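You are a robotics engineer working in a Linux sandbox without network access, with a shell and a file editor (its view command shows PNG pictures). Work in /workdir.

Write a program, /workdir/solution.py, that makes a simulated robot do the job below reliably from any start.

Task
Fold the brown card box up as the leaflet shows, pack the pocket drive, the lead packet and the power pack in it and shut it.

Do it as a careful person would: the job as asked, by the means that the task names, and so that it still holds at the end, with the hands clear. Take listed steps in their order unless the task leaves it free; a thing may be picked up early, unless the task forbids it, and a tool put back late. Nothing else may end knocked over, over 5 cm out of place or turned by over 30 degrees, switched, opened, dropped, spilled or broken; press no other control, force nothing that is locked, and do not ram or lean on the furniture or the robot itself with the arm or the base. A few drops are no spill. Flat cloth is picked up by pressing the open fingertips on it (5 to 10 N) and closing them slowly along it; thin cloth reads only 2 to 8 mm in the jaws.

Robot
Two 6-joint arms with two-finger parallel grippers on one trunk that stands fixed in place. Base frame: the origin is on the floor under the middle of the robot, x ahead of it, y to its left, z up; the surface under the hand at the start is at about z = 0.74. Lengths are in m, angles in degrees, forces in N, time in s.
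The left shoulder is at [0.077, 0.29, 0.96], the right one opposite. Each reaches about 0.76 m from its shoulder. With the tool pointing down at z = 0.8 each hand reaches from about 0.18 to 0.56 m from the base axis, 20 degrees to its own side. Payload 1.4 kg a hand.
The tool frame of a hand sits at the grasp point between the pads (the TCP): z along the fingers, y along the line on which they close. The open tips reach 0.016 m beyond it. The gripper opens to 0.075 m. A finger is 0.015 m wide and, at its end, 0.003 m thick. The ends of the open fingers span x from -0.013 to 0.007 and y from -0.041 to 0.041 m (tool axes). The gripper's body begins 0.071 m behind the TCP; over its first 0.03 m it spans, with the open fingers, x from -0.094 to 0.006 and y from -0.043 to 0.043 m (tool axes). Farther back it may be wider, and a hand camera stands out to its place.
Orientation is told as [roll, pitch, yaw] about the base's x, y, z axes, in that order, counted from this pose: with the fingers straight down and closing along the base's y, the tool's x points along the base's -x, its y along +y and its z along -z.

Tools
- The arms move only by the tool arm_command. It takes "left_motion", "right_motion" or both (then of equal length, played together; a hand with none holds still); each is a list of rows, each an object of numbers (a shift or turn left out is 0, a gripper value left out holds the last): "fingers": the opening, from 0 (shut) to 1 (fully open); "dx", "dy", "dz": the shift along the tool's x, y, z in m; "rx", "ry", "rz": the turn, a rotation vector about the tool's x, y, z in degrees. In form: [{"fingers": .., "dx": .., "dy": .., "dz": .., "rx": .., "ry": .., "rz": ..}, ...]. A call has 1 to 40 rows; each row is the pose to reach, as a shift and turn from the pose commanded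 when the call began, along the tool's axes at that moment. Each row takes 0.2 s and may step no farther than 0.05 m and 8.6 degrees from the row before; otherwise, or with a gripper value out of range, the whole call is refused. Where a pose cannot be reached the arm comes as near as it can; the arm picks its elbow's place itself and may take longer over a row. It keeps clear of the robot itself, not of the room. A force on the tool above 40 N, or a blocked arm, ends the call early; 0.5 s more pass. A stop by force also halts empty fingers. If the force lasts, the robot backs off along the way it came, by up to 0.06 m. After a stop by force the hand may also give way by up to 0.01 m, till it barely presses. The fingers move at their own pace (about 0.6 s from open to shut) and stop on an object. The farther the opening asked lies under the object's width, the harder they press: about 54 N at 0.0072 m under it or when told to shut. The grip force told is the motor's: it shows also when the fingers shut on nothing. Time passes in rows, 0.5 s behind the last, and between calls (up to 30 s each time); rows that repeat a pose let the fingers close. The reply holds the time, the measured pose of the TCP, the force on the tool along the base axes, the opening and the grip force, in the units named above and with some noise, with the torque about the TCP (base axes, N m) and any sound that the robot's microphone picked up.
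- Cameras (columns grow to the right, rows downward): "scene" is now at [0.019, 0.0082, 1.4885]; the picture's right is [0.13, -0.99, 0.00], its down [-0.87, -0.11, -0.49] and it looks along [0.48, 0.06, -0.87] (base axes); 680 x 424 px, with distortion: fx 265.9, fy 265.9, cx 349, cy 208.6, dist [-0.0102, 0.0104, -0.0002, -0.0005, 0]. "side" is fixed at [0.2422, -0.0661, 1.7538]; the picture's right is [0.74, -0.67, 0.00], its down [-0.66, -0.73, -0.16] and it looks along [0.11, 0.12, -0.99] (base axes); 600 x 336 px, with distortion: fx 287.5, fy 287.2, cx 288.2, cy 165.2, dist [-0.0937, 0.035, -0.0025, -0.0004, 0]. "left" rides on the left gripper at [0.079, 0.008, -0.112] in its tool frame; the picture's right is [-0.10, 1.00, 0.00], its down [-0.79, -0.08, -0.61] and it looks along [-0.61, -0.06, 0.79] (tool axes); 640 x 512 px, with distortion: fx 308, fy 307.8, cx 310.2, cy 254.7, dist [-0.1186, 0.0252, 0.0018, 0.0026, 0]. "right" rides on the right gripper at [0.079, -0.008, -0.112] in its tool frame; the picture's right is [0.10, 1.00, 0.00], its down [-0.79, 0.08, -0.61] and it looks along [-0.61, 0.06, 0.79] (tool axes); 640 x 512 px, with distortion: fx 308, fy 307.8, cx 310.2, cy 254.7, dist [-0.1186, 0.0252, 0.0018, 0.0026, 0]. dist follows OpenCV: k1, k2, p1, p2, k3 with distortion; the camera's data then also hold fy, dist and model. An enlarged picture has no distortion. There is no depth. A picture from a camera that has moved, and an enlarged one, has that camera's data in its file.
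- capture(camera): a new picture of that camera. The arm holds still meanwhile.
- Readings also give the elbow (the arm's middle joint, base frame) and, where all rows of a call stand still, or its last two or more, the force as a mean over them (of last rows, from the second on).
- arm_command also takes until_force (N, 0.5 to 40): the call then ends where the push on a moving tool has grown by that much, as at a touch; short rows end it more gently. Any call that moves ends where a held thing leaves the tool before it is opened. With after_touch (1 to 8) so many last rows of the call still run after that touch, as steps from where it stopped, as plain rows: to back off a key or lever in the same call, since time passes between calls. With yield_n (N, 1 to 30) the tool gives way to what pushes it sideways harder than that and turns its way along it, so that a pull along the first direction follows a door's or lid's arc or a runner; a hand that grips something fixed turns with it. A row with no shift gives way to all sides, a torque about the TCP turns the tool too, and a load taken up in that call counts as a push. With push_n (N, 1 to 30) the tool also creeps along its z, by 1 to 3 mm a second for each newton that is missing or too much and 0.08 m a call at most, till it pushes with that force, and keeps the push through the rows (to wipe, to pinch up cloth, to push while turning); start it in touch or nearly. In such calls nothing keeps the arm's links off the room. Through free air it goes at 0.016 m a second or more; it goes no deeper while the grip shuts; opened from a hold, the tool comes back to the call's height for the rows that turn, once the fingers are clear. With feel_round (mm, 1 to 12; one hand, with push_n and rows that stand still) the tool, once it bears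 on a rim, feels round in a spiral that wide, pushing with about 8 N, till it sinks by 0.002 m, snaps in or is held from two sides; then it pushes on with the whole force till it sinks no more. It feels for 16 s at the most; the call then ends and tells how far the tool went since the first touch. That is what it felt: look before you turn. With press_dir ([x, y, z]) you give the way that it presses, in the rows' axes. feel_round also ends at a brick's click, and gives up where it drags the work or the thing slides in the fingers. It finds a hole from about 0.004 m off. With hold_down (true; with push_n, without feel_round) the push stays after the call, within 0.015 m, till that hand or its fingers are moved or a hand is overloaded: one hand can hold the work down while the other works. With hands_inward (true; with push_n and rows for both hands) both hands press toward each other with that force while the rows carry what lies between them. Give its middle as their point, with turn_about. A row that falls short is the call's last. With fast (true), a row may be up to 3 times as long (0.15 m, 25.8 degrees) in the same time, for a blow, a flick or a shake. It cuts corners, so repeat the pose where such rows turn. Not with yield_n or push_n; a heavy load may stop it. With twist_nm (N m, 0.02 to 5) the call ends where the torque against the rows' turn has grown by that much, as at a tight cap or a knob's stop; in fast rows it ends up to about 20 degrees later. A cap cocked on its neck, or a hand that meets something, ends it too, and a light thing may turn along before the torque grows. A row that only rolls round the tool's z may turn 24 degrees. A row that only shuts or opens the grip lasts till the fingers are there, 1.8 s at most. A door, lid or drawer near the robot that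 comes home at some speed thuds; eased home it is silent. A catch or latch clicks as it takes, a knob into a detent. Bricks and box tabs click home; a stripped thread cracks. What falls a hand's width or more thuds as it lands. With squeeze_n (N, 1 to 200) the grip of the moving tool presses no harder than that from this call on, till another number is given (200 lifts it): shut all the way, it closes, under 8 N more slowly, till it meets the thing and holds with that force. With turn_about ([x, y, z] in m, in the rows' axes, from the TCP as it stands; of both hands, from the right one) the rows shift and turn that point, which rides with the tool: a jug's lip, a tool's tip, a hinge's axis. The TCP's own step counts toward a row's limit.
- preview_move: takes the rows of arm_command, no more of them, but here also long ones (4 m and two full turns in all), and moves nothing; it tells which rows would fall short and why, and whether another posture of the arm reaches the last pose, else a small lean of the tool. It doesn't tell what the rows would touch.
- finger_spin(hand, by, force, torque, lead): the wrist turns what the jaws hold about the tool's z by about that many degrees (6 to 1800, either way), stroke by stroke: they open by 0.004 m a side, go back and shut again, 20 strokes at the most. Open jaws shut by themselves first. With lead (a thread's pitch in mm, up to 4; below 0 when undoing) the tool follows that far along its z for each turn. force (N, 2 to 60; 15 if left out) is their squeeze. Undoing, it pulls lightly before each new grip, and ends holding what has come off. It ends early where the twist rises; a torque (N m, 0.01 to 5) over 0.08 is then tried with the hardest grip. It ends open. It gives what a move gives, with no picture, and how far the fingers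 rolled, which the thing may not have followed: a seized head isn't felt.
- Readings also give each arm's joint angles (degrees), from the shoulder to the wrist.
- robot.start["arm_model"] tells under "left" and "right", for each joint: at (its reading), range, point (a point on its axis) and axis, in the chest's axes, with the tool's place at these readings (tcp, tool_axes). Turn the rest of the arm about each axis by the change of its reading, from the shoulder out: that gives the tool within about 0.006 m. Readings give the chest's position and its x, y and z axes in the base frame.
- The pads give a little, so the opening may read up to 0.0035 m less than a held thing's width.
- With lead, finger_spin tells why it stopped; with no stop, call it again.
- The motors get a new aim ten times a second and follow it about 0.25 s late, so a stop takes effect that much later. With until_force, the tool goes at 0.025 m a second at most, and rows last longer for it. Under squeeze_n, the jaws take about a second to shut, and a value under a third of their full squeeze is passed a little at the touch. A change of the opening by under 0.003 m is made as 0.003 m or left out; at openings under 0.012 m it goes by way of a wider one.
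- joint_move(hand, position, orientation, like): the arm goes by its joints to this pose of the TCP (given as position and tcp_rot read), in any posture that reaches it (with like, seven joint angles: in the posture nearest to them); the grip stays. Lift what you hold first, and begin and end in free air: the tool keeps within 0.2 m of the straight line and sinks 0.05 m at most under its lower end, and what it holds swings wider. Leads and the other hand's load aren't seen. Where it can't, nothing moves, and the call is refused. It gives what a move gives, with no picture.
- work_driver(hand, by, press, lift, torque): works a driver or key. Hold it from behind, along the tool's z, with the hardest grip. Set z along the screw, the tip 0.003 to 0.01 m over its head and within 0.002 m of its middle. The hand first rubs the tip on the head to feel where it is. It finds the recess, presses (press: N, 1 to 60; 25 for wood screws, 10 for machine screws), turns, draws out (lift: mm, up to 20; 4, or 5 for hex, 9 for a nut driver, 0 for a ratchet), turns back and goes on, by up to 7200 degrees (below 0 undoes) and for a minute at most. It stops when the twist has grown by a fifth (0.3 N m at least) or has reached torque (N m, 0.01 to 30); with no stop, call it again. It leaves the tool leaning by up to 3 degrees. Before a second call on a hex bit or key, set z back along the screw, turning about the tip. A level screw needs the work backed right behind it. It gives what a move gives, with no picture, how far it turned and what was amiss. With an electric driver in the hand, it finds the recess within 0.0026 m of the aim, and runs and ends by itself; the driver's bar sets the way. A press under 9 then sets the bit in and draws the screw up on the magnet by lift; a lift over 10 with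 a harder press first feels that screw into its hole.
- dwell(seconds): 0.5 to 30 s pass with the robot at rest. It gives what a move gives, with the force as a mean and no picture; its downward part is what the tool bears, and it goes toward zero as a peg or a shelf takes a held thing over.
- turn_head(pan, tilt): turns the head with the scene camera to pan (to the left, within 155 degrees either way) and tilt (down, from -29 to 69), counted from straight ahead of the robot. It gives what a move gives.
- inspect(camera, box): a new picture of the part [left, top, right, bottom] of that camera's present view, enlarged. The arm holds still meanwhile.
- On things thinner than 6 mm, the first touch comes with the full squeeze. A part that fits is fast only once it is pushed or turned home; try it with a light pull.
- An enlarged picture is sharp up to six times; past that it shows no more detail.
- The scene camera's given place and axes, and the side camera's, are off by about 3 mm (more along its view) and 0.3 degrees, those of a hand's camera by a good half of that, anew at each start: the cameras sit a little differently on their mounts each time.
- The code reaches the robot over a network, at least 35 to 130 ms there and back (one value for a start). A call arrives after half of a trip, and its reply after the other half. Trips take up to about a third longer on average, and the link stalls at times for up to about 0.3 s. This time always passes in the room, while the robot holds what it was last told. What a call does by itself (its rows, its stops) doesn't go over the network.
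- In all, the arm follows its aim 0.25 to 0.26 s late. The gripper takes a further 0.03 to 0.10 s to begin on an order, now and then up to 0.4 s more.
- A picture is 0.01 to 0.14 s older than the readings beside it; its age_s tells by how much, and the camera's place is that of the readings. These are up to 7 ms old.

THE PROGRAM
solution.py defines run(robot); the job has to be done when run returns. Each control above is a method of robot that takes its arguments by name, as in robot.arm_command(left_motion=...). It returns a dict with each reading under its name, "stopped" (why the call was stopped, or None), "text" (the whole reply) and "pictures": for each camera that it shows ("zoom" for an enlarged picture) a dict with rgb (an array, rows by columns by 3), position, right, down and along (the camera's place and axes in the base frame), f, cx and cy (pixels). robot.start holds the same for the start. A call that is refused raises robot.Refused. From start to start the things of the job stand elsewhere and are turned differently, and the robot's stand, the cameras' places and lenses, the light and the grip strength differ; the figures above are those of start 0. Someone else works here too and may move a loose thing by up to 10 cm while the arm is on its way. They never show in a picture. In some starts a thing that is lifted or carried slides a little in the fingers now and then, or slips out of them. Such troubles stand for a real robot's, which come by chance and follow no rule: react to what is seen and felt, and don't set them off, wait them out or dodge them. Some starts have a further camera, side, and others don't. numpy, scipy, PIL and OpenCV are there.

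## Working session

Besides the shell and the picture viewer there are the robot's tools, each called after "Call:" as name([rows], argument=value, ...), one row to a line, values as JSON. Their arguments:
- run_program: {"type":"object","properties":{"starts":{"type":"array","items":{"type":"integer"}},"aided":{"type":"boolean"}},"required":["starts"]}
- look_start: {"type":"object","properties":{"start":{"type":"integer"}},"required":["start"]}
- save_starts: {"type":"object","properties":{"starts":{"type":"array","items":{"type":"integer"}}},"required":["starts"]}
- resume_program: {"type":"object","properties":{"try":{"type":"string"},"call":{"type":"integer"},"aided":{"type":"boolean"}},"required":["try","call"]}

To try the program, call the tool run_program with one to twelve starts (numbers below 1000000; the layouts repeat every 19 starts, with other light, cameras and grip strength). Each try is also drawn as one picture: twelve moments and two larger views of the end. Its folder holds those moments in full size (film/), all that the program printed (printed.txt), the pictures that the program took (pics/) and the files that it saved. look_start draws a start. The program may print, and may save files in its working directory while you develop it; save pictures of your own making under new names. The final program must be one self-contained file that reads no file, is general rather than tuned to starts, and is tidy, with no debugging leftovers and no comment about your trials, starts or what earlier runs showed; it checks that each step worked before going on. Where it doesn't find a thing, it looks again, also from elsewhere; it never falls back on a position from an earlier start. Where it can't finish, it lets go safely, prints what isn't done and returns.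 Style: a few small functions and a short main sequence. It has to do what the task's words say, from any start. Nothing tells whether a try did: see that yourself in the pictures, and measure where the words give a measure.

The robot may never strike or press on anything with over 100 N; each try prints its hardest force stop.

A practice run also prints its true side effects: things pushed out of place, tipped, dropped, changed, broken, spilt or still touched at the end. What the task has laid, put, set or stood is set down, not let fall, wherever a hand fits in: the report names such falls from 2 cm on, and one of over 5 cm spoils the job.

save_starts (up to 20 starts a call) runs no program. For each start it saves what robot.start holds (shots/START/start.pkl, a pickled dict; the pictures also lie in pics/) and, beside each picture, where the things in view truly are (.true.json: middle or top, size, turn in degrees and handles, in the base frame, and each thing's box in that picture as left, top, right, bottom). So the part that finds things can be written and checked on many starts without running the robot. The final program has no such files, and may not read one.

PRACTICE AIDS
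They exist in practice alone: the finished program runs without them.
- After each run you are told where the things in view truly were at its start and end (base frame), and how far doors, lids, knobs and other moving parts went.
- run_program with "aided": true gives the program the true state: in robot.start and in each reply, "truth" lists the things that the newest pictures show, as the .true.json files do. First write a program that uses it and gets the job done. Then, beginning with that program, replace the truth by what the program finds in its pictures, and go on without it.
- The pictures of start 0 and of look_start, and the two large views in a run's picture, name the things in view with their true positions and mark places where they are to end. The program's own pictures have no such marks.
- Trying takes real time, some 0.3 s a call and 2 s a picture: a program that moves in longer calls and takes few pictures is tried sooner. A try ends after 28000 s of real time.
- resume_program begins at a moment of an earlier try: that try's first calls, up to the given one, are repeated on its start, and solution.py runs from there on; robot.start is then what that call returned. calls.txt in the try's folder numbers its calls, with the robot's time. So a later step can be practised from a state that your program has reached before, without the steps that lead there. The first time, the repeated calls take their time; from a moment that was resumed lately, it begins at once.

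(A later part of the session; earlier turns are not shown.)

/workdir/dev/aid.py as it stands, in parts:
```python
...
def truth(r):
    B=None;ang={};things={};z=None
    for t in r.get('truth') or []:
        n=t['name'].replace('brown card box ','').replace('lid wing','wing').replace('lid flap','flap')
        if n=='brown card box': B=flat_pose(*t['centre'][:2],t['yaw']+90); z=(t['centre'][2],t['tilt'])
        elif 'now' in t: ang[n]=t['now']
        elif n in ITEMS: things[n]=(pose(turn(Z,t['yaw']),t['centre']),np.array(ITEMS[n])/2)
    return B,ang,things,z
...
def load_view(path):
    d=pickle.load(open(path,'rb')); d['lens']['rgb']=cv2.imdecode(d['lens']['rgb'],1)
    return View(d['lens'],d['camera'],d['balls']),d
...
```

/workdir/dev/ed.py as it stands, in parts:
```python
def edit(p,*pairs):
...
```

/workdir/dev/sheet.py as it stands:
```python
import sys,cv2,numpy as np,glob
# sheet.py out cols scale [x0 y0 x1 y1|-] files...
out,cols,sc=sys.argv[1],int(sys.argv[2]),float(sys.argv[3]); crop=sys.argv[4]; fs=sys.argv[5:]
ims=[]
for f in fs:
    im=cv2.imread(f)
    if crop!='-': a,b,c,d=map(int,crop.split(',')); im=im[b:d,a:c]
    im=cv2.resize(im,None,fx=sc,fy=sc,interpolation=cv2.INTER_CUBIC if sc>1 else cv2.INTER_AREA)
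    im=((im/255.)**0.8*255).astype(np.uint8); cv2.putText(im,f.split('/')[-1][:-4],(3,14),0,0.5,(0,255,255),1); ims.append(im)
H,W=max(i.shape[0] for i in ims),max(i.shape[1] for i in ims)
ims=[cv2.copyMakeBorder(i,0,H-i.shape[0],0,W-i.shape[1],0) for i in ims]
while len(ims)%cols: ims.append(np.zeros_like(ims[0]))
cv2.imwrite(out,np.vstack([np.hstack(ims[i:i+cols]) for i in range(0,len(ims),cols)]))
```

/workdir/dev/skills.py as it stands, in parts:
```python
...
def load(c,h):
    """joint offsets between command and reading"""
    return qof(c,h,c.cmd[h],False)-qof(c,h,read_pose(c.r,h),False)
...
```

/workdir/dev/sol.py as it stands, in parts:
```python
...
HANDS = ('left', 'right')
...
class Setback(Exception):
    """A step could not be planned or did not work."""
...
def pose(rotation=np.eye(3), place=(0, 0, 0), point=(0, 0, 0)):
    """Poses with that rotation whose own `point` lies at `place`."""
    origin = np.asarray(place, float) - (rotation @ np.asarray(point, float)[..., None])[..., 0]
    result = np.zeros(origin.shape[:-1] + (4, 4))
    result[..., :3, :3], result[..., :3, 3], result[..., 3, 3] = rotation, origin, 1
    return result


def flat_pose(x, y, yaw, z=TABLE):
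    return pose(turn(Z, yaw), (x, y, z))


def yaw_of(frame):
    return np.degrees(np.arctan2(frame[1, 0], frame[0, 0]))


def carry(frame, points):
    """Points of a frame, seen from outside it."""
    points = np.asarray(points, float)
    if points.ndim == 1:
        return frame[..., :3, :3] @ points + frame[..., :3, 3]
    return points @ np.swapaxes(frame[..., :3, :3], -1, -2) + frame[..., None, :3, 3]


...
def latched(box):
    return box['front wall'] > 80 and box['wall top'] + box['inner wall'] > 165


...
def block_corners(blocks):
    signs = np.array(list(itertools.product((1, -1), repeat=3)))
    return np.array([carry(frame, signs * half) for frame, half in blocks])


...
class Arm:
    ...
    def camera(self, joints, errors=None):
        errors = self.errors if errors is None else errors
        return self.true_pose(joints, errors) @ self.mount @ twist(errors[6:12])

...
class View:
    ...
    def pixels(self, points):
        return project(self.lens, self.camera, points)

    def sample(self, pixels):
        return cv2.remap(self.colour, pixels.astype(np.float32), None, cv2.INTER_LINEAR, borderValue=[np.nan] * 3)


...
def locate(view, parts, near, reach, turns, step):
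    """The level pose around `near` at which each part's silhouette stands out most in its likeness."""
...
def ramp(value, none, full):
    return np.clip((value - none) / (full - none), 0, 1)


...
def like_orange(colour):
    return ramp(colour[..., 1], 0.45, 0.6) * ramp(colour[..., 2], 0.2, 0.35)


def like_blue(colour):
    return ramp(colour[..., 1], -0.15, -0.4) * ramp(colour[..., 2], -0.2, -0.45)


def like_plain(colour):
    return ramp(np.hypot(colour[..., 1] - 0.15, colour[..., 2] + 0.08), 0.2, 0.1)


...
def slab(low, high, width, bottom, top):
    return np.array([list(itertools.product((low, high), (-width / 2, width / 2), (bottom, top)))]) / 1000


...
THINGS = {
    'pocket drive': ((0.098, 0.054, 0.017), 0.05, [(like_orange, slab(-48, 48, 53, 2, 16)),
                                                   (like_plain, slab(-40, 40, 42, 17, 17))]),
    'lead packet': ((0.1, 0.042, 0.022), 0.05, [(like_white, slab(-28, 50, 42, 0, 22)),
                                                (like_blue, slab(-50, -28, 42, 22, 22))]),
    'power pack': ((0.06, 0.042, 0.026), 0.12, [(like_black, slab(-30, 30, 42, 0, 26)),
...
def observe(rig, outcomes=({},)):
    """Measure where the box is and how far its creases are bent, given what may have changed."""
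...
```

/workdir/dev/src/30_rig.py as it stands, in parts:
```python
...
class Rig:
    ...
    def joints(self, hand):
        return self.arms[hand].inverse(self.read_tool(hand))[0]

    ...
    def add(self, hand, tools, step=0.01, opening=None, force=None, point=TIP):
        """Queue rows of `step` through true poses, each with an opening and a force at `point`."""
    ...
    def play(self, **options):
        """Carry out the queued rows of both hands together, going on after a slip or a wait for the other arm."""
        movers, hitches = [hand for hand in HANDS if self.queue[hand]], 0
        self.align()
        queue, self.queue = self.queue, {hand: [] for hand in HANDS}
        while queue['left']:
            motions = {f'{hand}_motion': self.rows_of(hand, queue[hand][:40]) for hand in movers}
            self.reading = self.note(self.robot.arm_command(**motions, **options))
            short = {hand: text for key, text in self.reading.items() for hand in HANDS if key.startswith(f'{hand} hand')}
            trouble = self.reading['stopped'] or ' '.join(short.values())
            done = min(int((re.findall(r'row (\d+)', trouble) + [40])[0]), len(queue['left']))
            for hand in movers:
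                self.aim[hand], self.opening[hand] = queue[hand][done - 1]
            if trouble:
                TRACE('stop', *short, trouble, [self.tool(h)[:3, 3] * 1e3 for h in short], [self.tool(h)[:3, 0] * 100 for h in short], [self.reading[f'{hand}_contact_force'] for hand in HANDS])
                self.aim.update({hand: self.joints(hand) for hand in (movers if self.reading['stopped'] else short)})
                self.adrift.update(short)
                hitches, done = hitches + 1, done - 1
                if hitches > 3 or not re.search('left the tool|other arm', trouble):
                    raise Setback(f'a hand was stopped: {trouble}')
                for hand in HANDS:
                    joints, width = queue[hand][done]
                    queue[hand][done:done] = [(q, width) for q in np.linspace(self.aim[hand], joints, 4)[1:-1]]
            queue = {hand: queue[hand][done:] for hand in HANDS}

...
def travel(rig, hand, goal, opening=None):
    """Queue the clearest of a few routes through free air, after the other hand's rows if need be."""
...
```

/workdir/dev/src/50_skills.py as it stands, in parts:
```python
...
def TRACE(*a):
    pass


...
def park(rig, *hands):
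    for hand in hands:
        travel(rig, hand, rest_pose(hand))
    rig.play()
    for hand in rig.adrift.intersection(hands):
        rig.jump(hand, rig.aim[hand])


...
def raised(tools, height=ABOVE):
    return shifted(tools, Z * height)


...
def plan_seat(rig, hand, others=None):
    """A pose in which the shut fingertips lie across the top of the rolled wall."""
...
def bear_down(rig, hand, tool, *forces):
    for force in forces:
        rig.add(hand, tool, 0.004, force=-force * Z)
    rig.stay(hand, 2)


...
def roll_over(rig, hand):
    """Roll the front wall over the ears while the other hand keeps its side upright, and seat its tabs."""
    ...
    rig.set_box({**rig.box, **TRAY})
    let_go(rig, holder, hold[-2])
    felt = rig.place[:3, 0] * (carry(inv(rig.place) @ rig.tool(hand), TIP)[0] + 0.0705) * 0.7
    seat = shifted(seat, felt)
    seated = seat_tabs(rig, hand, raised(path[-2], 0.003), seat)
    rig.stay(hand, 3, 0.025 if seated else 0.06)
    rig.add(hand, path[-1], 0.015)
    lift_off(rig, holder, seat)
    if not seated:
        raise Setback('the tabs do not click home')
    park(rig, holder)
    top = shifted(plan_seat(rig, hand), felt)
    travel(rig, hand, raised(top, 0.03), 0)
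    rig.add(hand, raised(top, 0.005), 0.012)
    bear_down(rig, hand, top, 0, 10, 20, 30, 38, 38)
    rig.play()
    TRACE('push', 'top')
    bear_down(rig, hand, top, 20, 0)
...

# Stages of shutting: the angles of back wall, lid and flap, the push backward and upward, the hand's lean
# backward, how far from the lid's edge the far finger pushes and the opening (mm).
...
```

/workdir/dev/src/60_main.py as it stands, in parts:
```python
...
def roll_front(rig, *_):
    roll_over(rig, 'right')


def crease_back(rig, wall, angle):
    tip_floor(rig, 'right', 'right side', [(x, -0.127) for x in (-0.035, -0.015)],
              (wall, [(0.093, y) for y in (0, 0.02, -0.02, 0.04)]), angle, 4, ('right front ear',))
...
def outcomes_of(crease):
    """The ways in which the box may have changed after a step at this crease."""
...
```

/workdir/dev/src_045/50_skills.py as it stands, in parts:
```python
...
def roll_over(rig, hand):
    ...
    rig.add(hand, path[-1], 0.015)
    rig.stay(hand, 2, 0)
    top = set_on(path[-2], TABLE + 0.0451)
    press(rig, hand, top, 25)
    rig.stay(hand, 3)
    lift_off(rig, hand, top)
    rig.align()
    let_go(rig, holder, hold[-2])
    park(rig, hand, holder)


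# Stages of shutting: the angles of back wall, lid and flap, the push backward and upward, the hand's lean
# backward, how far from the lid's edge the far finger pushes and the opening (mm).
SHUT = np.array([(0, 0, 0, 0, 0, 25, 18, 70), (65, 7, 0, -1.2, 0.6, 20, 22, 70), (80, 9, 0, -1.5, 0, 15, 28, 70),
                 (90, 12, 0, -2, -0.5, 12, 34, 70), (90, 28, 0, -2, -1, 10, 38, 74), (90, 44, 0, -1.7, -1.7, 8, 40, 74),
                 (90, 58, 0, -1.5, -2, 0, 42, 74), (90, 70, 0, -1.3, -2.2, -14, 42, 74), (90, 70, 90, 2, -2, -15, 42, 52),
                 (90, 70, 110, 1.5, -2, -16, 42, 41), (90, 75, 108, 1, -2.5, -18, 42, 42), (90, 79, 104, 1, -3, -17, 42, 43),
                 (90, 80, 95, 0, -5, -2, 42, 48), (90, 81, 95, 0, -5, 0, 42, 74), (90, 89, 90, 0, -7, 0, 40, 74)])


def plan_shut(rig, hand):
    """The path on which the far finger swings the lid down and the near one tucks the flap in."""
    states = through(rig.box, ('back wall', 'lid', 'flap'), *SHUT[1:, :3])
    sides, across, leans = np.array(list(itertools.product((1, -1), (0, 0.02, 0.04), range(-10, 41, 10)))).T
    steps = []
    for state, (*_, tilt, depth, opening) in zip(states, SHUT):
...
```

```bash
cd /workdir; python dev/sheet.py /tmp/a.png 3 0.8 - runs/068_start46/pics/{374,376,388,381,382,383}_zoom.png 2>&1 | tail -1; grep -n "inspect" runs/068_start46/calls.txt | wc -l; sed -n 1,60p dev/aid.py
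```

```text
154
"""practice only: truth and printing"""
import pickle, sys, time
import sol
from sol import *
np.set_printoptions(precision=1,suppress=True,linewidth=200)
ITEMS={'pocket drive':(0.098,0.054,0.017),'lead packet':(0.1,0.042,0.022),'power pack':(0.06,0.042,0.026)}
SH=lambda n:''.join(w[0] for w in n.split()) if ' ' in n else n
def truth(r):
    B=None;ang={};things={};z=None
    for t in r.get('truth') or []:
        n=t['name'].replace('brown card box ','').replace('lid wing','wing').replace('lid flap','flap')
        if n=='brown card box': B=flat_pose(*t['centre'][:2],t['yaw']+90); z=(t['centre'][2],t['tilt'])
        elif 'now' in t: ang[n]=t['now']
        elif n in ITEMS: things[n]=(pose(turn(Z,t['yaw']),t['centre']),np.array(ITEMS[n])/2)
    return B,ang,things,z
def fmt(x):
    if isinstance(x,(float,np.floating)): return f'{x:.2f}' if abs(x)<2 else f'{x:.1f}'
    return str(x)
VERBOSE=False; ROUTE=0.8
def describe(rig,tool):
    L=inv(rig.place)@tool; f=lambda v:','.join(str(int(round(x))) for x in v)
    return f'up {f(-L[:2,2]*100)} cam {f(L[:2,0]*100)} tip {f(carry(L,TIP)*1e3)}'
def trace(*a):
    if a[0]=='observe':
        rig=a[1]; B,ang,_,z=truth(rig.reading); t=f'{rig.n} SEEN {a[2]:.2f} '+angles_text(rig.box)+f' at {rig.place[:2,3]*1e3} {yaw_of(rig.place):.1f}'
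        bad={k:v for k,v in ang.items() if abs(v-rig.box[k])>3}
        if bad: t+=' TRUE '+' '.join(f'{SH(k)}={v:.0f}' for k,v in bad.items())
        print(t); save(rig)
    elif a[0]=='plan' and isinstance(a[1],Rehearsal): pass
    elif a[0]=='step': print(f'{getattr(a[1],"n",0)} STEP',*a[2:],f't={a[1].reading.get("t",0):.0f}'); hasattr(a[1],'n') and save(a[1])
    elif a[0]=='thing':
        _,_,th,_=truth(a[1].reading); t=f'  thing {a[2]} {a[3]} {a[4]:.2f} {a[5][:2,3]*1e3} {yaw_of(a[5]):.0f}'
        if len(a)>6: t=f'  look {SH(a[2])} {a[4]:.2f} {(inv(a[6])@a[5])[:2,3]*1e3} {yaw_of(inv(a[6])@a[5]):.0f}'
        print(t)
    elif a[0]=='plan': print(f'  plan {a[2][0]} {SH(a[3])} {a[4]:.0f}',describe(a[1],a[5][2]),'|',a[6] is not None and describe(a[1],a[6]))
    elif a[0]=='route':
        if a[2]>ROUTE: print('  ROUTE',a[1],f'{a[2]:.2f}')
    elif a[0]=='push':
        if VERBOSE: print('   push',*map(fmt,a[1:]))
    else: print(*map(fmt,a))
def angles_text(ang): return ' '.join(f'{SH(k)}={v:.0f}' for k,v in sorted(ang.items()) if k!='floor' and abs(v)>2.5)
def say(rig,tag,r=None):
    B,ang,_,z=truth(r or rig.reading); t=f'{rig.n} {tag}: TRUE '+angles_text(ang)
    if B is not None and rig.box:
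        D=inv(rig.place)@B; t+=f' box {D[:2,3]*1e3} {yaw_of(D):.0f}'+(f' {z}' if z[1] or z[0]>0.7425 else '')
    print(t)
def save(rig):
    pickle.dump({k:v for k,v in rig.__dict__.items() if k not in('robot','reading') and not callable(v)},open(f'state_{rig.n}.pkl','wb'))
def begin(robot,state=None,keep=False):
    if state:
        rig=Rig.__new__(Rig); rig.packed=set(); rig.adrift=set(); rig.effort=0; rig.__dict__.update(pickle.load(open(state,'rb'))); rig.robot=robot; rig.reading=robot.start if 'left_position' in robot.start else robot.dwell(seconds=0.5); rig.n+='left_position' not in robot.start
    else:
        rig=Rig(robot); rig.n=0
    def note(r):
        Rig.note(rig,r); rig.n+=1
        for l in r['text'].split('\n'):
            if any(w in l for w in('sound','click','thud','heard')): print('   ',rig.n,l[:200])
        return r
    rig.note=note; sol.TRACE=trace
    if True:
```

```bash
cd /workdir; cat > /tmp/e1.py <<'EOF'
import sys
sys.path.insert(0,'dev'); from ed import edit
edit('30_rig.py',
("""                self.aim.update({hand: self.joints(hand) for hand in (movers if self.reading['stopped'] else short)})
""","""                movers = HANDS if self.reading['stopped'] else movers
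                self.aim.update({hand: self.joints(hand) for hand in (HANDS if self.reading['stopped'] else short)})
"""))
edit('50_skills.py',
(("    if not seated:\n        raise Setback('the tabs do not click home')","# Stages of shutting"),
'''    park(rig, hand, holder)


def press_home(rig, hand):
    """Press the rolled wall's tabs all the way into their slots."""
    top = plan_seat(rig, hand)
    travel(rig, hand, raised(top, 0.03), 0)
    rig.add(hand, raised(top, 0.005), 0.012)
    bear_down(rig, hand, top, 0, 10, 20, 30, 38, 38)
    rig.play()
    TRACE('push', 'top')
    bear_down(rig, hand, top, 20, 0)
    rig.add(hand, raised(top), 0.02)
    park(rig, hand)


'''))
edit('60_main.py',
("""    roll_over(rig, 'right')
""","""    roll_over(rig, 'right')
    observe(rig, outcomes_of('inner wall'))
    if latched(rig.box):
        press_home(rig, 'right')
"""))
EOF
python /tmp/e1.py; sh dev/build.sh; sed -n 18,52p runs/068_start42/log.txt | cut -c1-170; sed -n 60,130p dev/aid.py; ls runs/068_start46/pics/ | head -12
```

```text
  thing pocket drive scene 0.24 [ 377.9 -266.1] 156
  thing lead packet scene 0.34 [ 570.  -295.1] 180
  thing power pack scene 0.24 [310.9 198.9] -136
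  plan r pd 2 up 0,0 cam -90,-45 tip 182,-219,5 | False
  look pd 0.24 [ 2.2 -0.1] -0
  look pd 0.23 [-0.4  0.9] 2
grip pocket drive 54.0 53.8
82 STEP left back ear pry_ear 0 t=126
  plan l lbe 6 up -38,22 cam -89,19 tip 112,117,5 | up 0,0 cam -83,55 tip 0,0,2
pry 7.5 6.4
stop row 3 (row 3: the arm would meet the other arm; short by 0.004 m and 0.0 degrees) [[7.1, 1.0, 0.7], [-2.9, -2.3, 15.9]]
stop row 1 (row 1: the arm would meet the other arm; short by 0.009 m and 2.0 degrees) [[6.8, 1.9, -0.2], [-3.0, -3.3, 16.6]]
stop row 2 (row 2: the arm would meet the other arm; short by 0.006 m and 1.0 degrees) [[6.8, 2.2, 0.1], [-1.9, -2.3, 16.6]]
stop row 2 (row 2: the arm would meet the other arm; short by 0.004 m and 1.0 degrees) [[6.5, 1.8, 0.7], [-2.5, -2.6, 16.1]]
Setback: a hand was stopped: row 2 (row 2: the arm would meet the other arm; short by 0.004 m and 1.0 degrees)
stop row 6 (row 6: the arm would meet the other arm; short by 0.015 m and 0.0 degrees) [[-1.7, 0.6, -0.5], [-2.6, -2.4, 16.0]]
stop row 1 (row 1: the arm would meet the other arm; short by 0.003 m and 1.0 degrees) [[3.1, -1.9, -1.1], [-2.7, -1.5, 16.2]]
stop row 2 (row 2: the arm would meet the other arm; short by 0.003 m and 1.0 degrees) [[2.5, -1.7, 0.7], [-3.0, -1.4, 16.3]]
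stop row 3 (row 3: the arm would meet the other arm; short by 0.004 m and 1.0 degrees) [[2.3, -1.2, -0.3], [-3.1, -1.4, 16.3]]
stop row 6 (row 6: the arm would meet the other arm; short by 0.014 m and 0.0 degrees) [[1.5, -1.1, -0.5], [-3.1, -1.5, 16.0]]
stop row 1 (row 1: the arm would meet the other arm; short by 0.005 m and 0.0 degrees) [[2.2, -0.3, -0.7], [-2.5, -0.8, 16.1]]
stop row 2 (row 2: the arm would meet the other arm; short by 0.004 m and 0.0 degrees) [[2.6, -0.9, 0.1], [-3.6, -2.3, 16.3]]
stop row 3 (row 3: the arm would meet the other arm; short by 0.003 m and 0.0 degrees) [[1.8, -1.4, -1.1], [-3.1, -2.0, 16.6]]
stop row 6 (row 6: the arm would meet the other arm; short by 0.015 m and 0.0 degrees) [[1.5, -0.1, -0.5], [-2.7, -1.8, 16.1]]
stop row 1 (row 1: the arm would meet the other arm; short by 0.005 m and 0.0 degrees) [[1.8, -0.3, -0.3], [-2.2, -1.3, 16.4]]
stop row 2 (row 2: the arm would meet the other arm; short by 0.004 m and 0.0 degrees) [[1.6, -1.5, -1.0], [-1.8, -1.7, 15.4]]
stop row 4 (row 4: the arm would meet the other arm; short by 0.004 m and 0.0 degrees) [[1.7, -1.2, -0.7], [-3.4, -1.2, 16.1]]
103 SEEN 0.87 lbe=16 at [383.5 -19.6] -27.0 TRUE lbe=20
103 STEP left back ear fold_ear 0 t=156
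  plan l lbe 41 up -37,37 cam -43,-88 tip 116,134,3 | up 0,0 cam -97,23 tip 0,0,2
  ROUTE left 0.96
114 SEEN 0.95 lbe=91 at [383.7 -18.8] -26.5
114 STEP right side crease_side 0 t=180
bring 1 [384. -46.] 4.0
  plan l lbe 9 up -1,0 cam -18,98 tip 51,126,23 | False
    if True:
        plain=sol.take_view
        def kept(rig,camera,points):
            v=plain(rig,camera,points); rig.n+=1
            if not keep: return v
            balls=np.concatenate([rig.arms[h].balls(rig.tool(h),rig.reading[h+'_width'])[1] for h in HANDS])
            lens=dict(v.lens); lens['rgb']=cv2.imencode('.png',lens['rgb'])[1]
            pickle.dump(dict(name=camera,lens=lens,camera=v.camera,balls=balls,box=rig.box and dict(rig.box),things=dict(rig.things),truth=rig.reading.get('truth')),open(f'view_{rig.n:04d}.pkl','wb'))
            return v
        sol.take_view=kept
    return rig
def load_view(path):
    d=pickle.load(open(path,'rb')); d['lens']['rgb']=cv2.imdecode(d['lens']['rgb'],1)
    return View(d['lens'],d['camera'],d['balls']),d
def overlay(view,box,blocks=(),scale=1):
    im=view.lens['rgb'][:,:,::-1].copy(); im[np.isnan(view.colour[...,0]),0]=160
    im=cv2.resize(im,None,fx=scale,fy=scale,interpolation=cv2.INTER_CUBIC)
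    shown,_,px,nn=visible_edges(view,panel_frames(box),blocks)
    good=np.nan_to_num(edge_strength(view,px,nn,2)).max(1)>0.35
    for p,g in zip(px[shown],good[shown]): cv2.circle(im,tuple(((p+.5)*scale).astype(int).tolist()),1,(0,255,255) if g else (0,0,255),-1)
    for c in block_corners(blocks): cv2.polylines(im,[cv2.convexHull((view.pixels(c)*scale).astype(np.int32))],True,(255,0,255),1)
    return im
def shot(rig,tag,cams=('scene',),centre=(-0.06,0,0.03),half=0.12):
    """zoomed pictures of the box, saved as shot_N_tag_cam.png"""
    P=square(rig.place@pose(place=centre),half,0.02)
    for cam in cams:
        if cam=='side' and 'side' not in rig.lenses: continue
        frame=rig.head if cam=='scene' else given_camera(rig.lenses['side']) if cam=='side' else rig.arms[cam].camera(rig.joints(cam))
        lens=rig.lenses[cam]; px=project(lens,frame,P); size=np.array(lens['rgb'].shape[1::-1])
        h=size*min((np.ptp(px,axis=0)/size).max()*0.5,0.5); m=np.clip((px.min(0)+px.max(0))/2,h,size-h)
        r=rig.robot.inspect(camera=cam,box=np.r_[m-h,m+h].astype(int).tolist()); rig.n+=1
        cv2.imwrite(f'shot_{rig.n:03d}_{tag}_{cam}.png',r['pictures']['zoom']['rgb'][:,:,::-1])
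    say(rig,tag,r)
def filming(rig,cams=('scene',),**k):
    """a picture after each push"""
    def tr(*a):
        trace(*a)
        if a[0] in('push','rolled'): shot(rig,f'{a[0]}',cams,**k)
    sol.TRACE=tr

def peaks(rig,**k):
    """a picture at the end of each dwell"""
    plain=rig.wait
    def wait(s): plain(s); shot(rig,'peak',('scene',),**k)
    rig.wait=wait
mid=lambda x,y,yaw: flat_pose(x,y,yaw)@pose(place=(-0.107,0,0))
def wall(rig,tag,hand='right'):
    r=rig.robot.inspect(camera='scene',box=[280,120,520,270]); rig.n+=1
    cv2.imwrite(f'shot_{rig.n:03d}_{tag}.png',r['pictures']['zoom']['rgb'][:,:,::-1])
    B,a,_,z=truth(r); L=inv(rig.place)@rig.tool(hand); D=inv(rig.place)@B if B is not None else np.eye(4)
    print(rig.n,tag,' '.join(f'{SH(k)}={a.get(k,np.nan):.1f}' for k in FRONT),f"w={rig.reading[hand+'_width']*1e3:.1f} g={rig.reading[hand+'_gripper_force']}",'tip',carry(L,TIP)*1e3,'up',-L[:2,2]*57.3,'box',D[:2,3]*1e3,z and z[1],'clicks',rig.clicks)
import os,contextlib
def here(): return int(os.getcwd().split('start')[-1].split('/')[0].split('_')[0])
def logged(f):
    def run(robot):
        with open('log.txt','w',buffering=1) as out, contextlib.redirect_stdout(out): f(robot)
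    return run
000_left.json
000_left.png
000_right.json
000_right.png
000_scene.json
000_scene.png
000_side.json
000_side.png
003_zoom.json
003_zoom.png
004_zoom.json
004_zoom.png
```

View /tmp/a.png

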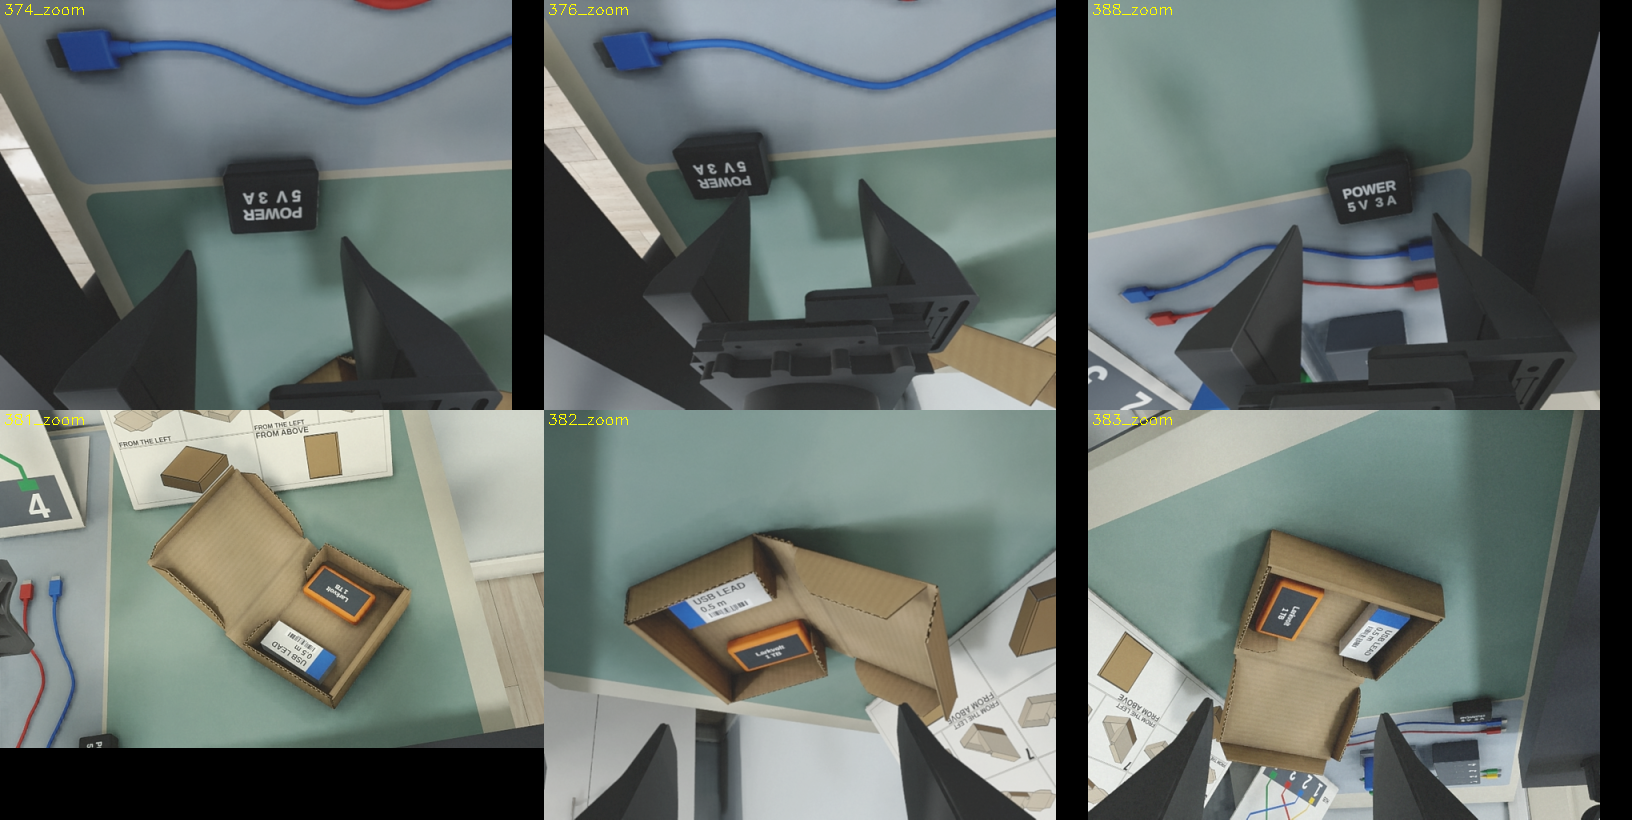

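```bash
cd /workdir; grep -n "STEP power" -A14 runs/068_start41/log.txt | cut -c1-200 | tail -40; ls runs/068_start41/pics/*.png | tail -8; for r in runs/06[0-8]_*; do echo -n "$r:$(ls $r/view_* 2>/dev/null | wc -l) "; done; ls shots | wc -l; ls /tmp/*.py dev/*.py | tr '\n' ' '; cat dev/stub_whole.py
```

```text
134:346 STEP power pack pack 0 t=822
135-  plan r pp 49 up 0,-26 cam 0,-97 tip 5,7,9 | False
136-  look pp 0.13 [3. 0.] -0
137-  look pp 0.11 [ 0. -1.] 0
138-grip power pack 60.0 59.8
139-  look pp 0.05 [2.3 3.4] 2
140-361 SEEN 0.80 bw=39 flap=68 fw=90 iw=92 lbe=91 lfe=90 ls=90 lw=90 rbe=86 rfe=90 rs=90 rw=82 wt=87 at [ 384.8 -101.1] 47.8 TRUE wt=83 iw=96
141-369 SEEN 0.79 bw=39 flap=69 fw=90 iw=92 lbe=90 lfe=90 ls=90 lw=89 rbe=85 rfe=90 rs=90 rw=81 wt=87 at [ 384.2 -101.3] 47.7 TRUE wt=83 iw=96
142-  thing power pack scene 0.12 [385.7 -93.3] -130
143-  thing power pack scene 0.12 [385.6 -93.5] -132
144-  thing power pack left 0.04 [381.7 -93.3] -128
145-  thing power pack left 0.00 [309.6 -72.5] 44
146-  thing power pack right 0.10 [380.7 -93.3] -144
147-  thing power pack right 0.06 [381.6 -94.5] 60
148-Setback: the power pack is not in view
runs/068_start41/pics/411_zoom.png
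runs/068_start41/pics/412_zoom.png
runs/068_start41/pics/418_zoom.png
runs/068_start41/pics/419_zoom.png
runs/068_start41/pics/420_zoom.png
runs/068_start41/pics/421_zoom.png
runs/068_start41/pics/422_zoom.png
runs/068_start41/pics/423_zoom.png
runs/060_start13:40 runs/061_start13:0 runs/062_start13:0 runs/063_start0:0 runs/064_start20:174 runs/064_start21:54 runs/064_start22:96 runs/064_start24:89 runs/064_start28:68 runs/064_start32:93 runs/065_start32:0 runs/066_start32:0 runs/067_start32:0 runs/068_start38:69 runs/068_start40:132 runs/068_start41:137 runs/068_start42:145 runs/068_start43:136 runs/068_start44:80 runs/068_start45:134 runs/068_start46:154 19
/tmp/an.py /tmp/c.py /tmp/e.py /tmp/e1.py /tmp/fit.py /tmp/gap.py /tmp/hp.py /tmp/l.py /tmp/lay.py /tmp/m.py /tmp/maps.py /tmp/mats.py /tmp/p.py /tmp/pairs.py /tmp/pl.py /tmp/pv.py /tmp/pv2.py /tmp/q.py /tmp/q2.py /tmp/q3.py /tmp/spy.py /tmp/t.py /tmp/t1.py /tmp/t10.py /tmp/t11.py /tmp/t12.py /tmp/t13.py /tmp/t14.py /tmp/t15.py /tmp/t2.py /tmp/t20.py /tmp/t21.py /tmp/t22.py /tmp/t23.py /tmp/t3.py /tmp/t4.py /tmp/t5.py /tmp/t6.py /tmp/t7.py /tmp/t8.py /tmp/t9.py /tmp/v.py /tmp/v1.py /tmp/v2.py /tmp/v3.py /tmp/w.py /tmp/whole.py dev/aid.py dev/arm.py dev/base.py dev/ctl.py dev/ctl2.py dev/ed.py dev/kin.py dev/maps.py dev/mock.py dev/model.py dev/prytest.py dev/sheet.py dev/showviews.py dev/skills.py dev/sol.py dev/stub_whole.py dev/whole.py import os; os.environ['OMP_NUM_THREADS']='1'
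import sys,contextlib; sys.path.insert(0,'/workdir/dev')
from aid import *
def run(robot):
    with open('log.txt','w',buffering=1) as f, contextlib.redirect_stdout(f):
        rig=begin(robot,keep=True)
        ok=attempt(rig,do_job); save(rig)
    print('RESULT',ok,'' if ok else not_done(rig)[:1],'clicks',rig.clicks,[l[9:70].strip() for l in open('log.txt') if l.startswith('Setback')])
```

```bash
cd /workdir; cat > /tmp/ppset.py <<'EOF'
import os; os.environ['OMP_NUM_THREADS']='1'
import sys,glob; sys.path.insert(0,'/workdir/dev')
from aid import *
out=[];tiles=[]
for r in sorted(glob.glob('runs/06[48]_*')):
    last={}
    for p in sorted(glob.glob(r+'/view_*.pkl')):
        d=pickle.load(open(p,'rb'))
        if 'power pack' not in d['things']: continue
        fr,half=d['things']['power pack']
        th=truth(d)[2].get('power pack')
        src='B'
        if th is not None and np.linalg.norm(th[0][:2,3]-fr[:2,3])>0.015: fr=th[0]; src='T'
        if fr[2,3]>0.76: continue
        v,d=load_view(p)
        top=fr@pose(place=Z*half[2])
        g=np.stack(np.meshgrid(np.arange(-48,49)*1e-3,np.arange(40,-41,-1)*1e-3,0),-1)[:,:,0]
        px=v.pixels(carry(top,g))
        c=v.sample(px)
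        if np.isnan(c[18:62,18:78,0]).mean()>0.05: continue
        key=(d['name'],tuple(np.round(fr[:2,3]/0.02)),tuple(np.round(v.camera[:3,3]/0.03)),round(np.log(v.lens['f'])*3))
        if key in last: continue
        last[key]=1
        t=cv2.remap(v.lens['rgb'],px.astype(np.float32),None,cv2.INTER_LINEAR)[:,:,::-1].copy()
        cv2.putText(t,f"{len(out)}{d['name'][0]}{src}",(0,10),0,0.4,(0,255,255),1)
        out.append((p,fr)); tiles.append(t)
print(len(out)); pickle.dump(out,open('/tmp/ppset.pkl','wb'))
n=20; tiles+=[tiles[0]*0]*(-len(tiles)%n)
cv2.imwrite('/tmp/a.png',np.vstack([np.hstack(tiles[i:i+n]) for i in range(0,len(tiles),n)]))
EOF
python /tmp/ppset.py
```

```text
284
```

View /tmp/a.png

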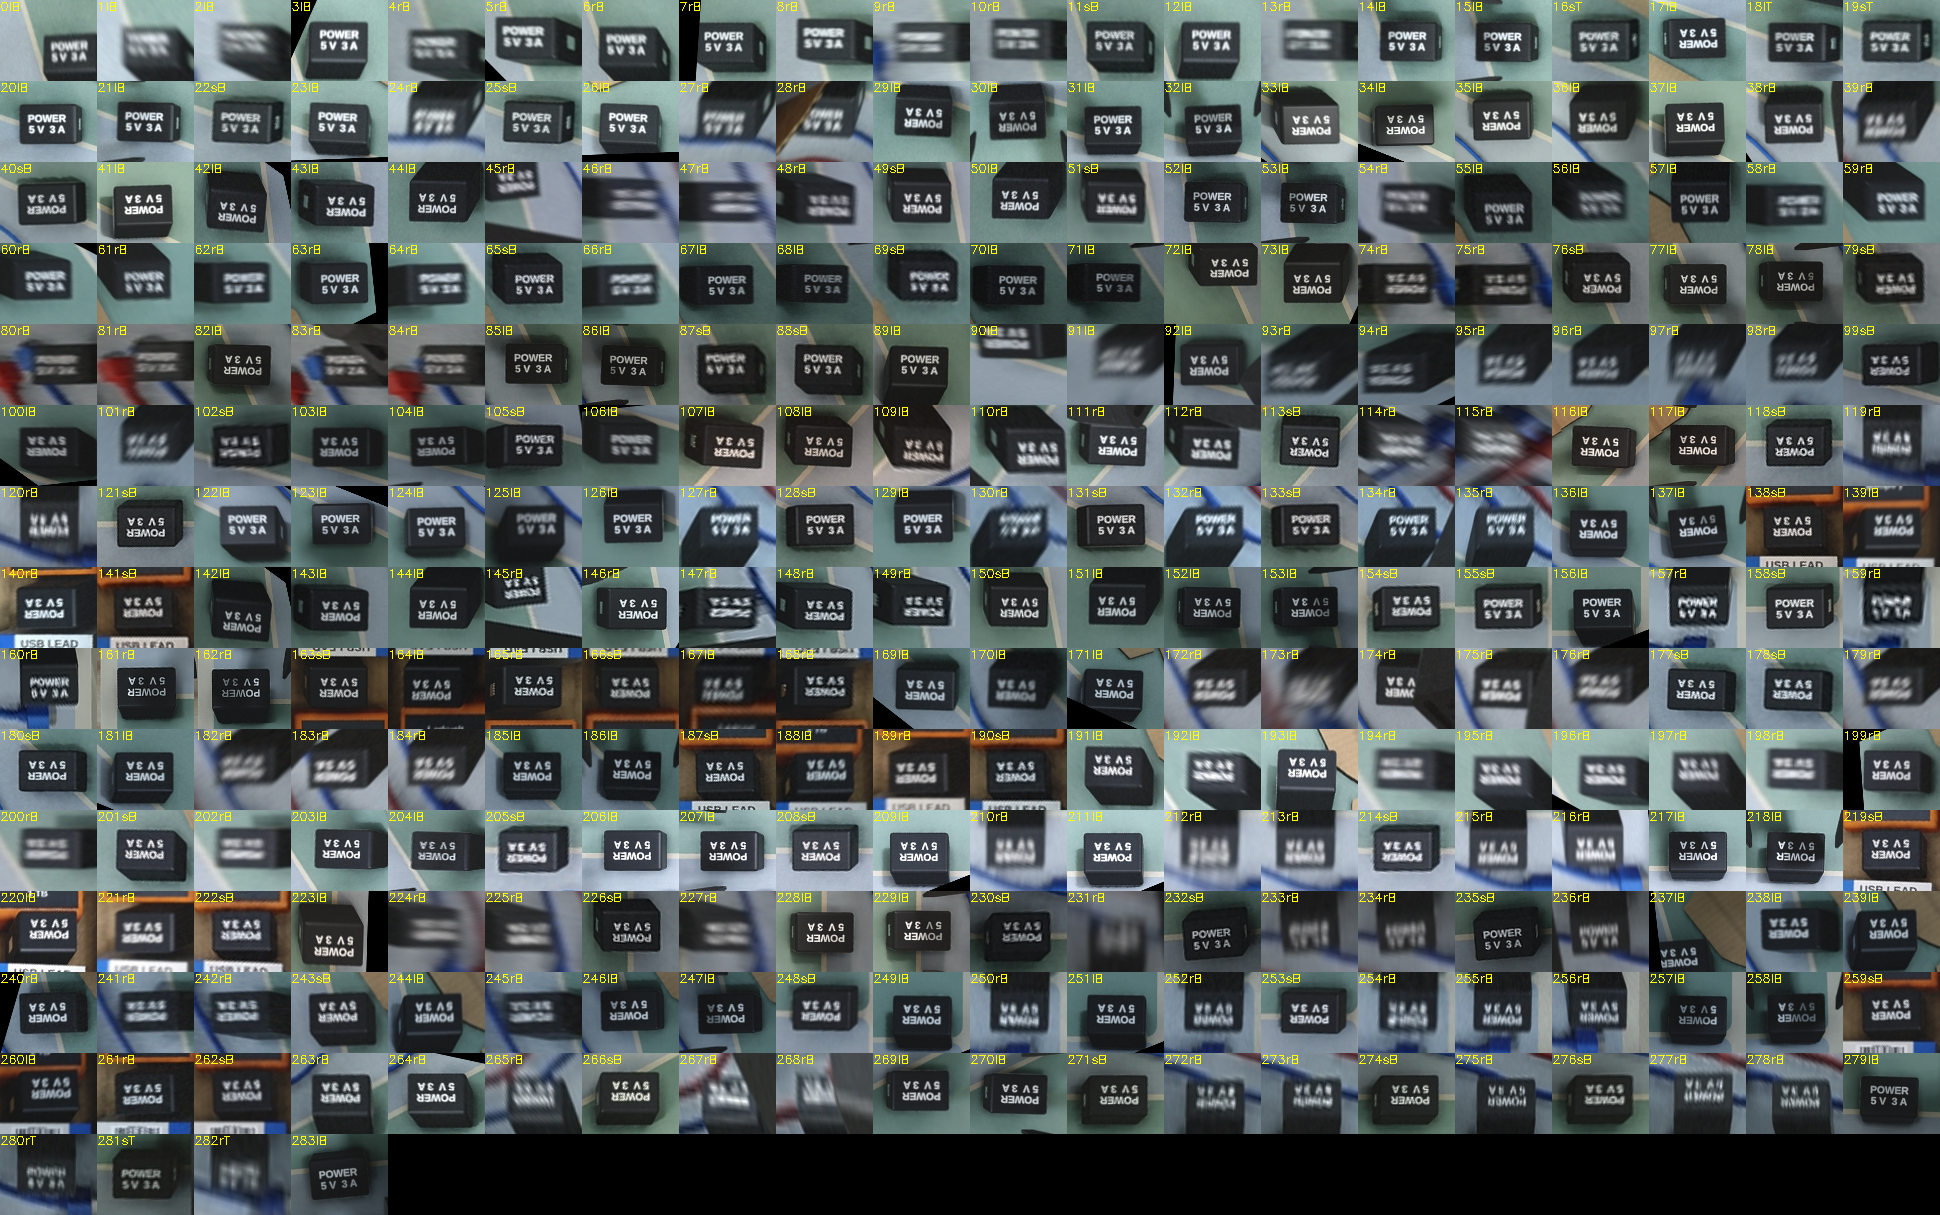

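```bash
cd /workdir; cat > /tmp/ppev.py <<'EOF'
import os; os.environ['OMP_NUM_THREADS']='1'
import sys,glob; sys.path.insert(0,'/workdir/dev')
from aid import *
cv2.setNumThreads(1)
S=pickle.load(open('/tmp/ppset.pkl','rb'))
def dark(c): return ramp(c[...,0],0.2,-2.0)
def light(c): return ramp(c[...,0],-2.2,0.2)
def dark2(c): return dark(c)*(1-like_orange(c))*(1-like_blue(c))
def lightp(c): return light(c)*ramp(np.hypot(c[...,1]-0.15,c[...,2]+0.08),0.35,0.2)
body=slab(-30,30,42,0,26); text=slab(-21,21,24,26,26)
rows=np.concatenate([slab(-21,21,9,26,26)+(0,s*0.0068,0) for s in(1,-1)])
V={'old':THINGS['power pack'][2],'lin':[(dark,body),(light,text)],'lin2':[(dark2,body),(lightp,text)],'rows':[(dark2,body),(lightp,rows)]}
def hide(v,blocks):
    for c in block_corners(blocks): cv2.fillConvexPoly(v.colour,cv2.convexHull(v.pixels(c).astype(np.int32)),[np.nan]*3)
res={}
part=int(sys.argv[1])
for i,(p,fr) in enumerate(S):
    if i%2!=part: continue
    v,d=load_view(p); foot=flat_pose(*fr[:2,3],yaw_of(fr)); half=d['things']['power pack'][1]
    base=v.colour.copy(); r={}
    for k,parts in V.items():
        v.colour=base.copy()
        f,s=locate(v,parts,foot,0.02,range(-16,17,8),0.003); f,s=locate(v,parts,f,0.012,range(-8,9,2),0.001)
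        hide(v,[(f@pose(place=Z*half[2]),half*(1.1,1.1,1))])
        mid_=flat_pose(0.45,0,0)
        g,s1=locate(v,parts,mid_,0.33,range(0,180,12),0.003)
        hide(v,[b for n,b in d['things'].items() if n!='power pack'])
        g2,s2=locate(v,parts,mid_,0.33,range(0,180,12),0.003)
        r[k]=(s,s1,s2,f,g2)
    res[i]=(d['name'],r)
pickle.dump(res,open(f'/tmp/ppev{part}.pkl','wb'))
EOF
(python /tmp/ppev.py 0 & python /tmp/ppev.py 1; wait); cat > /tmp/ppev2.py <<'EOF'
import pickle,numpy as np
np.set_printoptions(precision=3,suppress=True,linewidth=200)
R={**pickle.load(open('/tmp/ppev0.pkl','rb')),**pickle.load(open('/tmp/ppev1.pkl','rb'))}
ks=list(R[0][1])
for k in ks:
  for cam in('scene','left','right'):
    a=np.array([r[k][:3] for n,r in R.values() if n==cam])
    print(k,cam,len(a),'true',np.percentile(a[:,0],[0,5,20,50]),'false',np.percentile(a[:,1],[50,95,100]),'hidden',np.percentile(a[:,2],[50,95,100]))
EOF
python /tmp/ppev2.py
```

```text
old scene 56 true [0.063 0.111 0.166 0.215] false [0.079 0.113 0.121] hidden [0.024 0.044 0.076]
old left 111 true [0.038 0.098 0.139 0.197] false [0.042 0.101 0.126] hidden [0.027 0.063 0.105]
old right 117 true [nan nan nan nan] false [0.043 0.1   0.16 ] hidden [0.034 0.1   0.16 ]
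lin scene 56 true [0.041 0.046 0.052 0.065] false [0.021 0.037 0.042] hidden [0.021 0.037 0.042]
lin left 111 true [0.015 0.028 0.054 0.062] false [0.028 0.053 0.07 ] hidden [0.028 0.054 0.07 ]
lin right 117 true [nan nan nan nan] false [0.027 0.05  0.071] hidden [0.027 0.05  0.071]
lin2 scene 56 true [0.041 0.052 0.057 0.069] false [0.051 0.073 0.087] hidden [0.02  0.038 0.071]
lin2 left 111 true [0.032 0.043 0.054 0.063] false [0.035 0.073 0.101] hidden [0.031 0.058 0.07 ]
lin2 right 117 true [nan nan nan nan] false [0.038 0.071 0.094] hidden [0.034 0.062 0.094]
rows scene 56 true [0.042 0.051 0.057 0.073] false [0.042 0.064 0.077] hidden [0.018 0.036 0.062]
rows left 111 true [0.032 0.046 0.059 0.069] false [0.031 0.064 0.088] hidden [0.026 0.052 0.064]
rows right 117 true [nan nan nan nan] false [0.033 0.062 0.084] hidden [0.031 0.057 0.084]/workdir/dev/sol.py:728: RuntimeWarning: invalid value encountered in divide
  fit = fit * np.maximum(cv2.matchTemplate(picture, mask / mask.sum() - ring / ring.sum(), cv2.TM_CCORR), 0)
/workdir/dev/sol.py:728: RuntimeWarning: invalid value encountered in divide
  fit = fit * np.maximum(cv2.matchTemplate(picture, mask / mask.sum() - ring / ring.sum(), cv2.TM_CCORR), 0)
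```

```bash
cd /workdir; cat > /tmp/ppev.py <<'EOF'
import os; os.environ['OMP_NUM_THREADS']='1'
import sys,glob,warnings; sys.path.insert(0,'/workdir/dev'); warnings.simplefilter('ignore')
from aid import *
cv2.setNumThreads(1)
S=pickle.load(open('/tmp/ppset.pkl','rb'))
STEP=[0]
def k(mm): return np.ones((2*round(mm/2000/STEP[0])+1,)*2,np.uint8)
def opened(c,mm=12): return cv2.morphologyEx(np.nan_to_num(c[...,0],nan=1),cv2.MORPH_OPEN,k(mm))
def prt(c): return ramp(c[...,0]-opened(c),0.2,0.9)*like_plain(c)
def prt2(c): return ramp(c[...,0]-opened(c),0.15,0.7)*ramp(np.hypot(c[...,1]-0.15,c[...,2]+0.08),0.3,0.15)
def blk(c): return ramp(opened(c),-0.5,-1.1)*(1-like_orange(c))
def blk2(c):
    o=opened(c); return ramp(o-cv2.morphologyEx(o,cv2.MORPH_CLOSE,k(70)),-0.25,-0.7)*ramp(np.hypot(c[...,1]-0.1,c[...,2]+0.08),0.4,0.25)
def blk3(c): return ramp(opened(c),-0.5,-1.2)*ramp(np.hypot(c[...,1]-0.1,c[...,2]+0.08),0.4,0.25)
body=slab(-30,30,42,0,26); text=slab(-21,21,24,26,26)
V={'old':THINGS['power pack'][2],'a':[(blk,body),(prt,text)],'b':[(blk2,body),(prt2,text)],'c':[(blk3,body),(prt2,text)]}
def hide(v,blocks):
    for c in block_corners(blocks): cv2.fillConvexPoly(v.colour,cv2.convexHull(v.pixels(c).astype(np.int32)),[np.nan]*3)
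def loc(*a): STEP[0]=a[-1]; return locate(*a)
res={}
part=int(sys.argv[1])
for i,(p,fr) in enumerate(S):
    if i%2!=part: continue
    v,d=load_view(p); foot=flat_pose(*fr[:2,3],yaw_of(fr)); half=d['things']['power pack'][1]
    if v.camera[2,3]<0.82: continue
    hide(v,[b for n,b in d['things'].items() if n!='power pack'])
    base=v.colour.copy(); r={}
    for key,parts in V.items():
        v.colour=base.copy()
        f,s=loc(v,parts,foot,0.02,range(-16,17,8),0.003); f,s=loc(v,parts,f,0.012,range(-8,9,2),0.001)
        hide(v,[(f@pose(place=Z*half[2]),half*(1.1,1.1,1))])
        g,s1=loc(v,parts,flat_pose(0.45,0,0),0.33,range(0,180,12),0.003); g,s1=loc(v,parts,g,0.012,range(-8,9,2),0.001)
        r[key]=(s,s1,s1,f,g)
    res[i]=(d['name'],r)
pickle.dump(res,open(f'/tmp/ppev{part}.pkl','wb'))
EOF
(python /tmp/ppev.py 0 & python /tmp/ppev.py 1; wait); sed -i 's/np.percentile/np.nanpercentile/g' /tmp/ppev2.py; python /tmp/ppev2.py | sed 's/hidden.*//'
```

```text
old scene 56 true [0.063 0.106 0.154 0.209] false [0.018 0.042 0.093] 
old left 111 true [0.    0.045 0.139 0.197] false [0.006 0.039 0.065] 
old right 117 true [0.095 0.148 0.201 0.243] false [0.007 0.06  0.089] 
a scene 56 true [0.057 0.087 0.171 0.29 ] false [0.    0.018 0.034] 
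a left 111 true [0.    0.007 0.206 0.334] false [0.    0.013 0.086] 
a right 117 true [0.    0.006 0.028 0.105] false [0.005 0.035 0.089] 
b scene 56 true [0.203 0.32  0.381 0.433] false [0.018 0.071 0.154] 
b left 111 true [0.002 0.026 0.299 0.386] false [0.001 0.035 0.107] 
b right 117 true [0.001 0.019 0.085 0.223] false [0.016 0.085 0.105] 
c scene 56 true [0.066 0.105 0.207 0.297] false [0.001 0.022 0.04 ] 
c left 111 true [0.002 0.02  0.217 0.344] false [0.    0.02  0.061] 
c right 117 true [0.001 0.017 0.053 0.146] false [0.005 0.038 0.091] 
```

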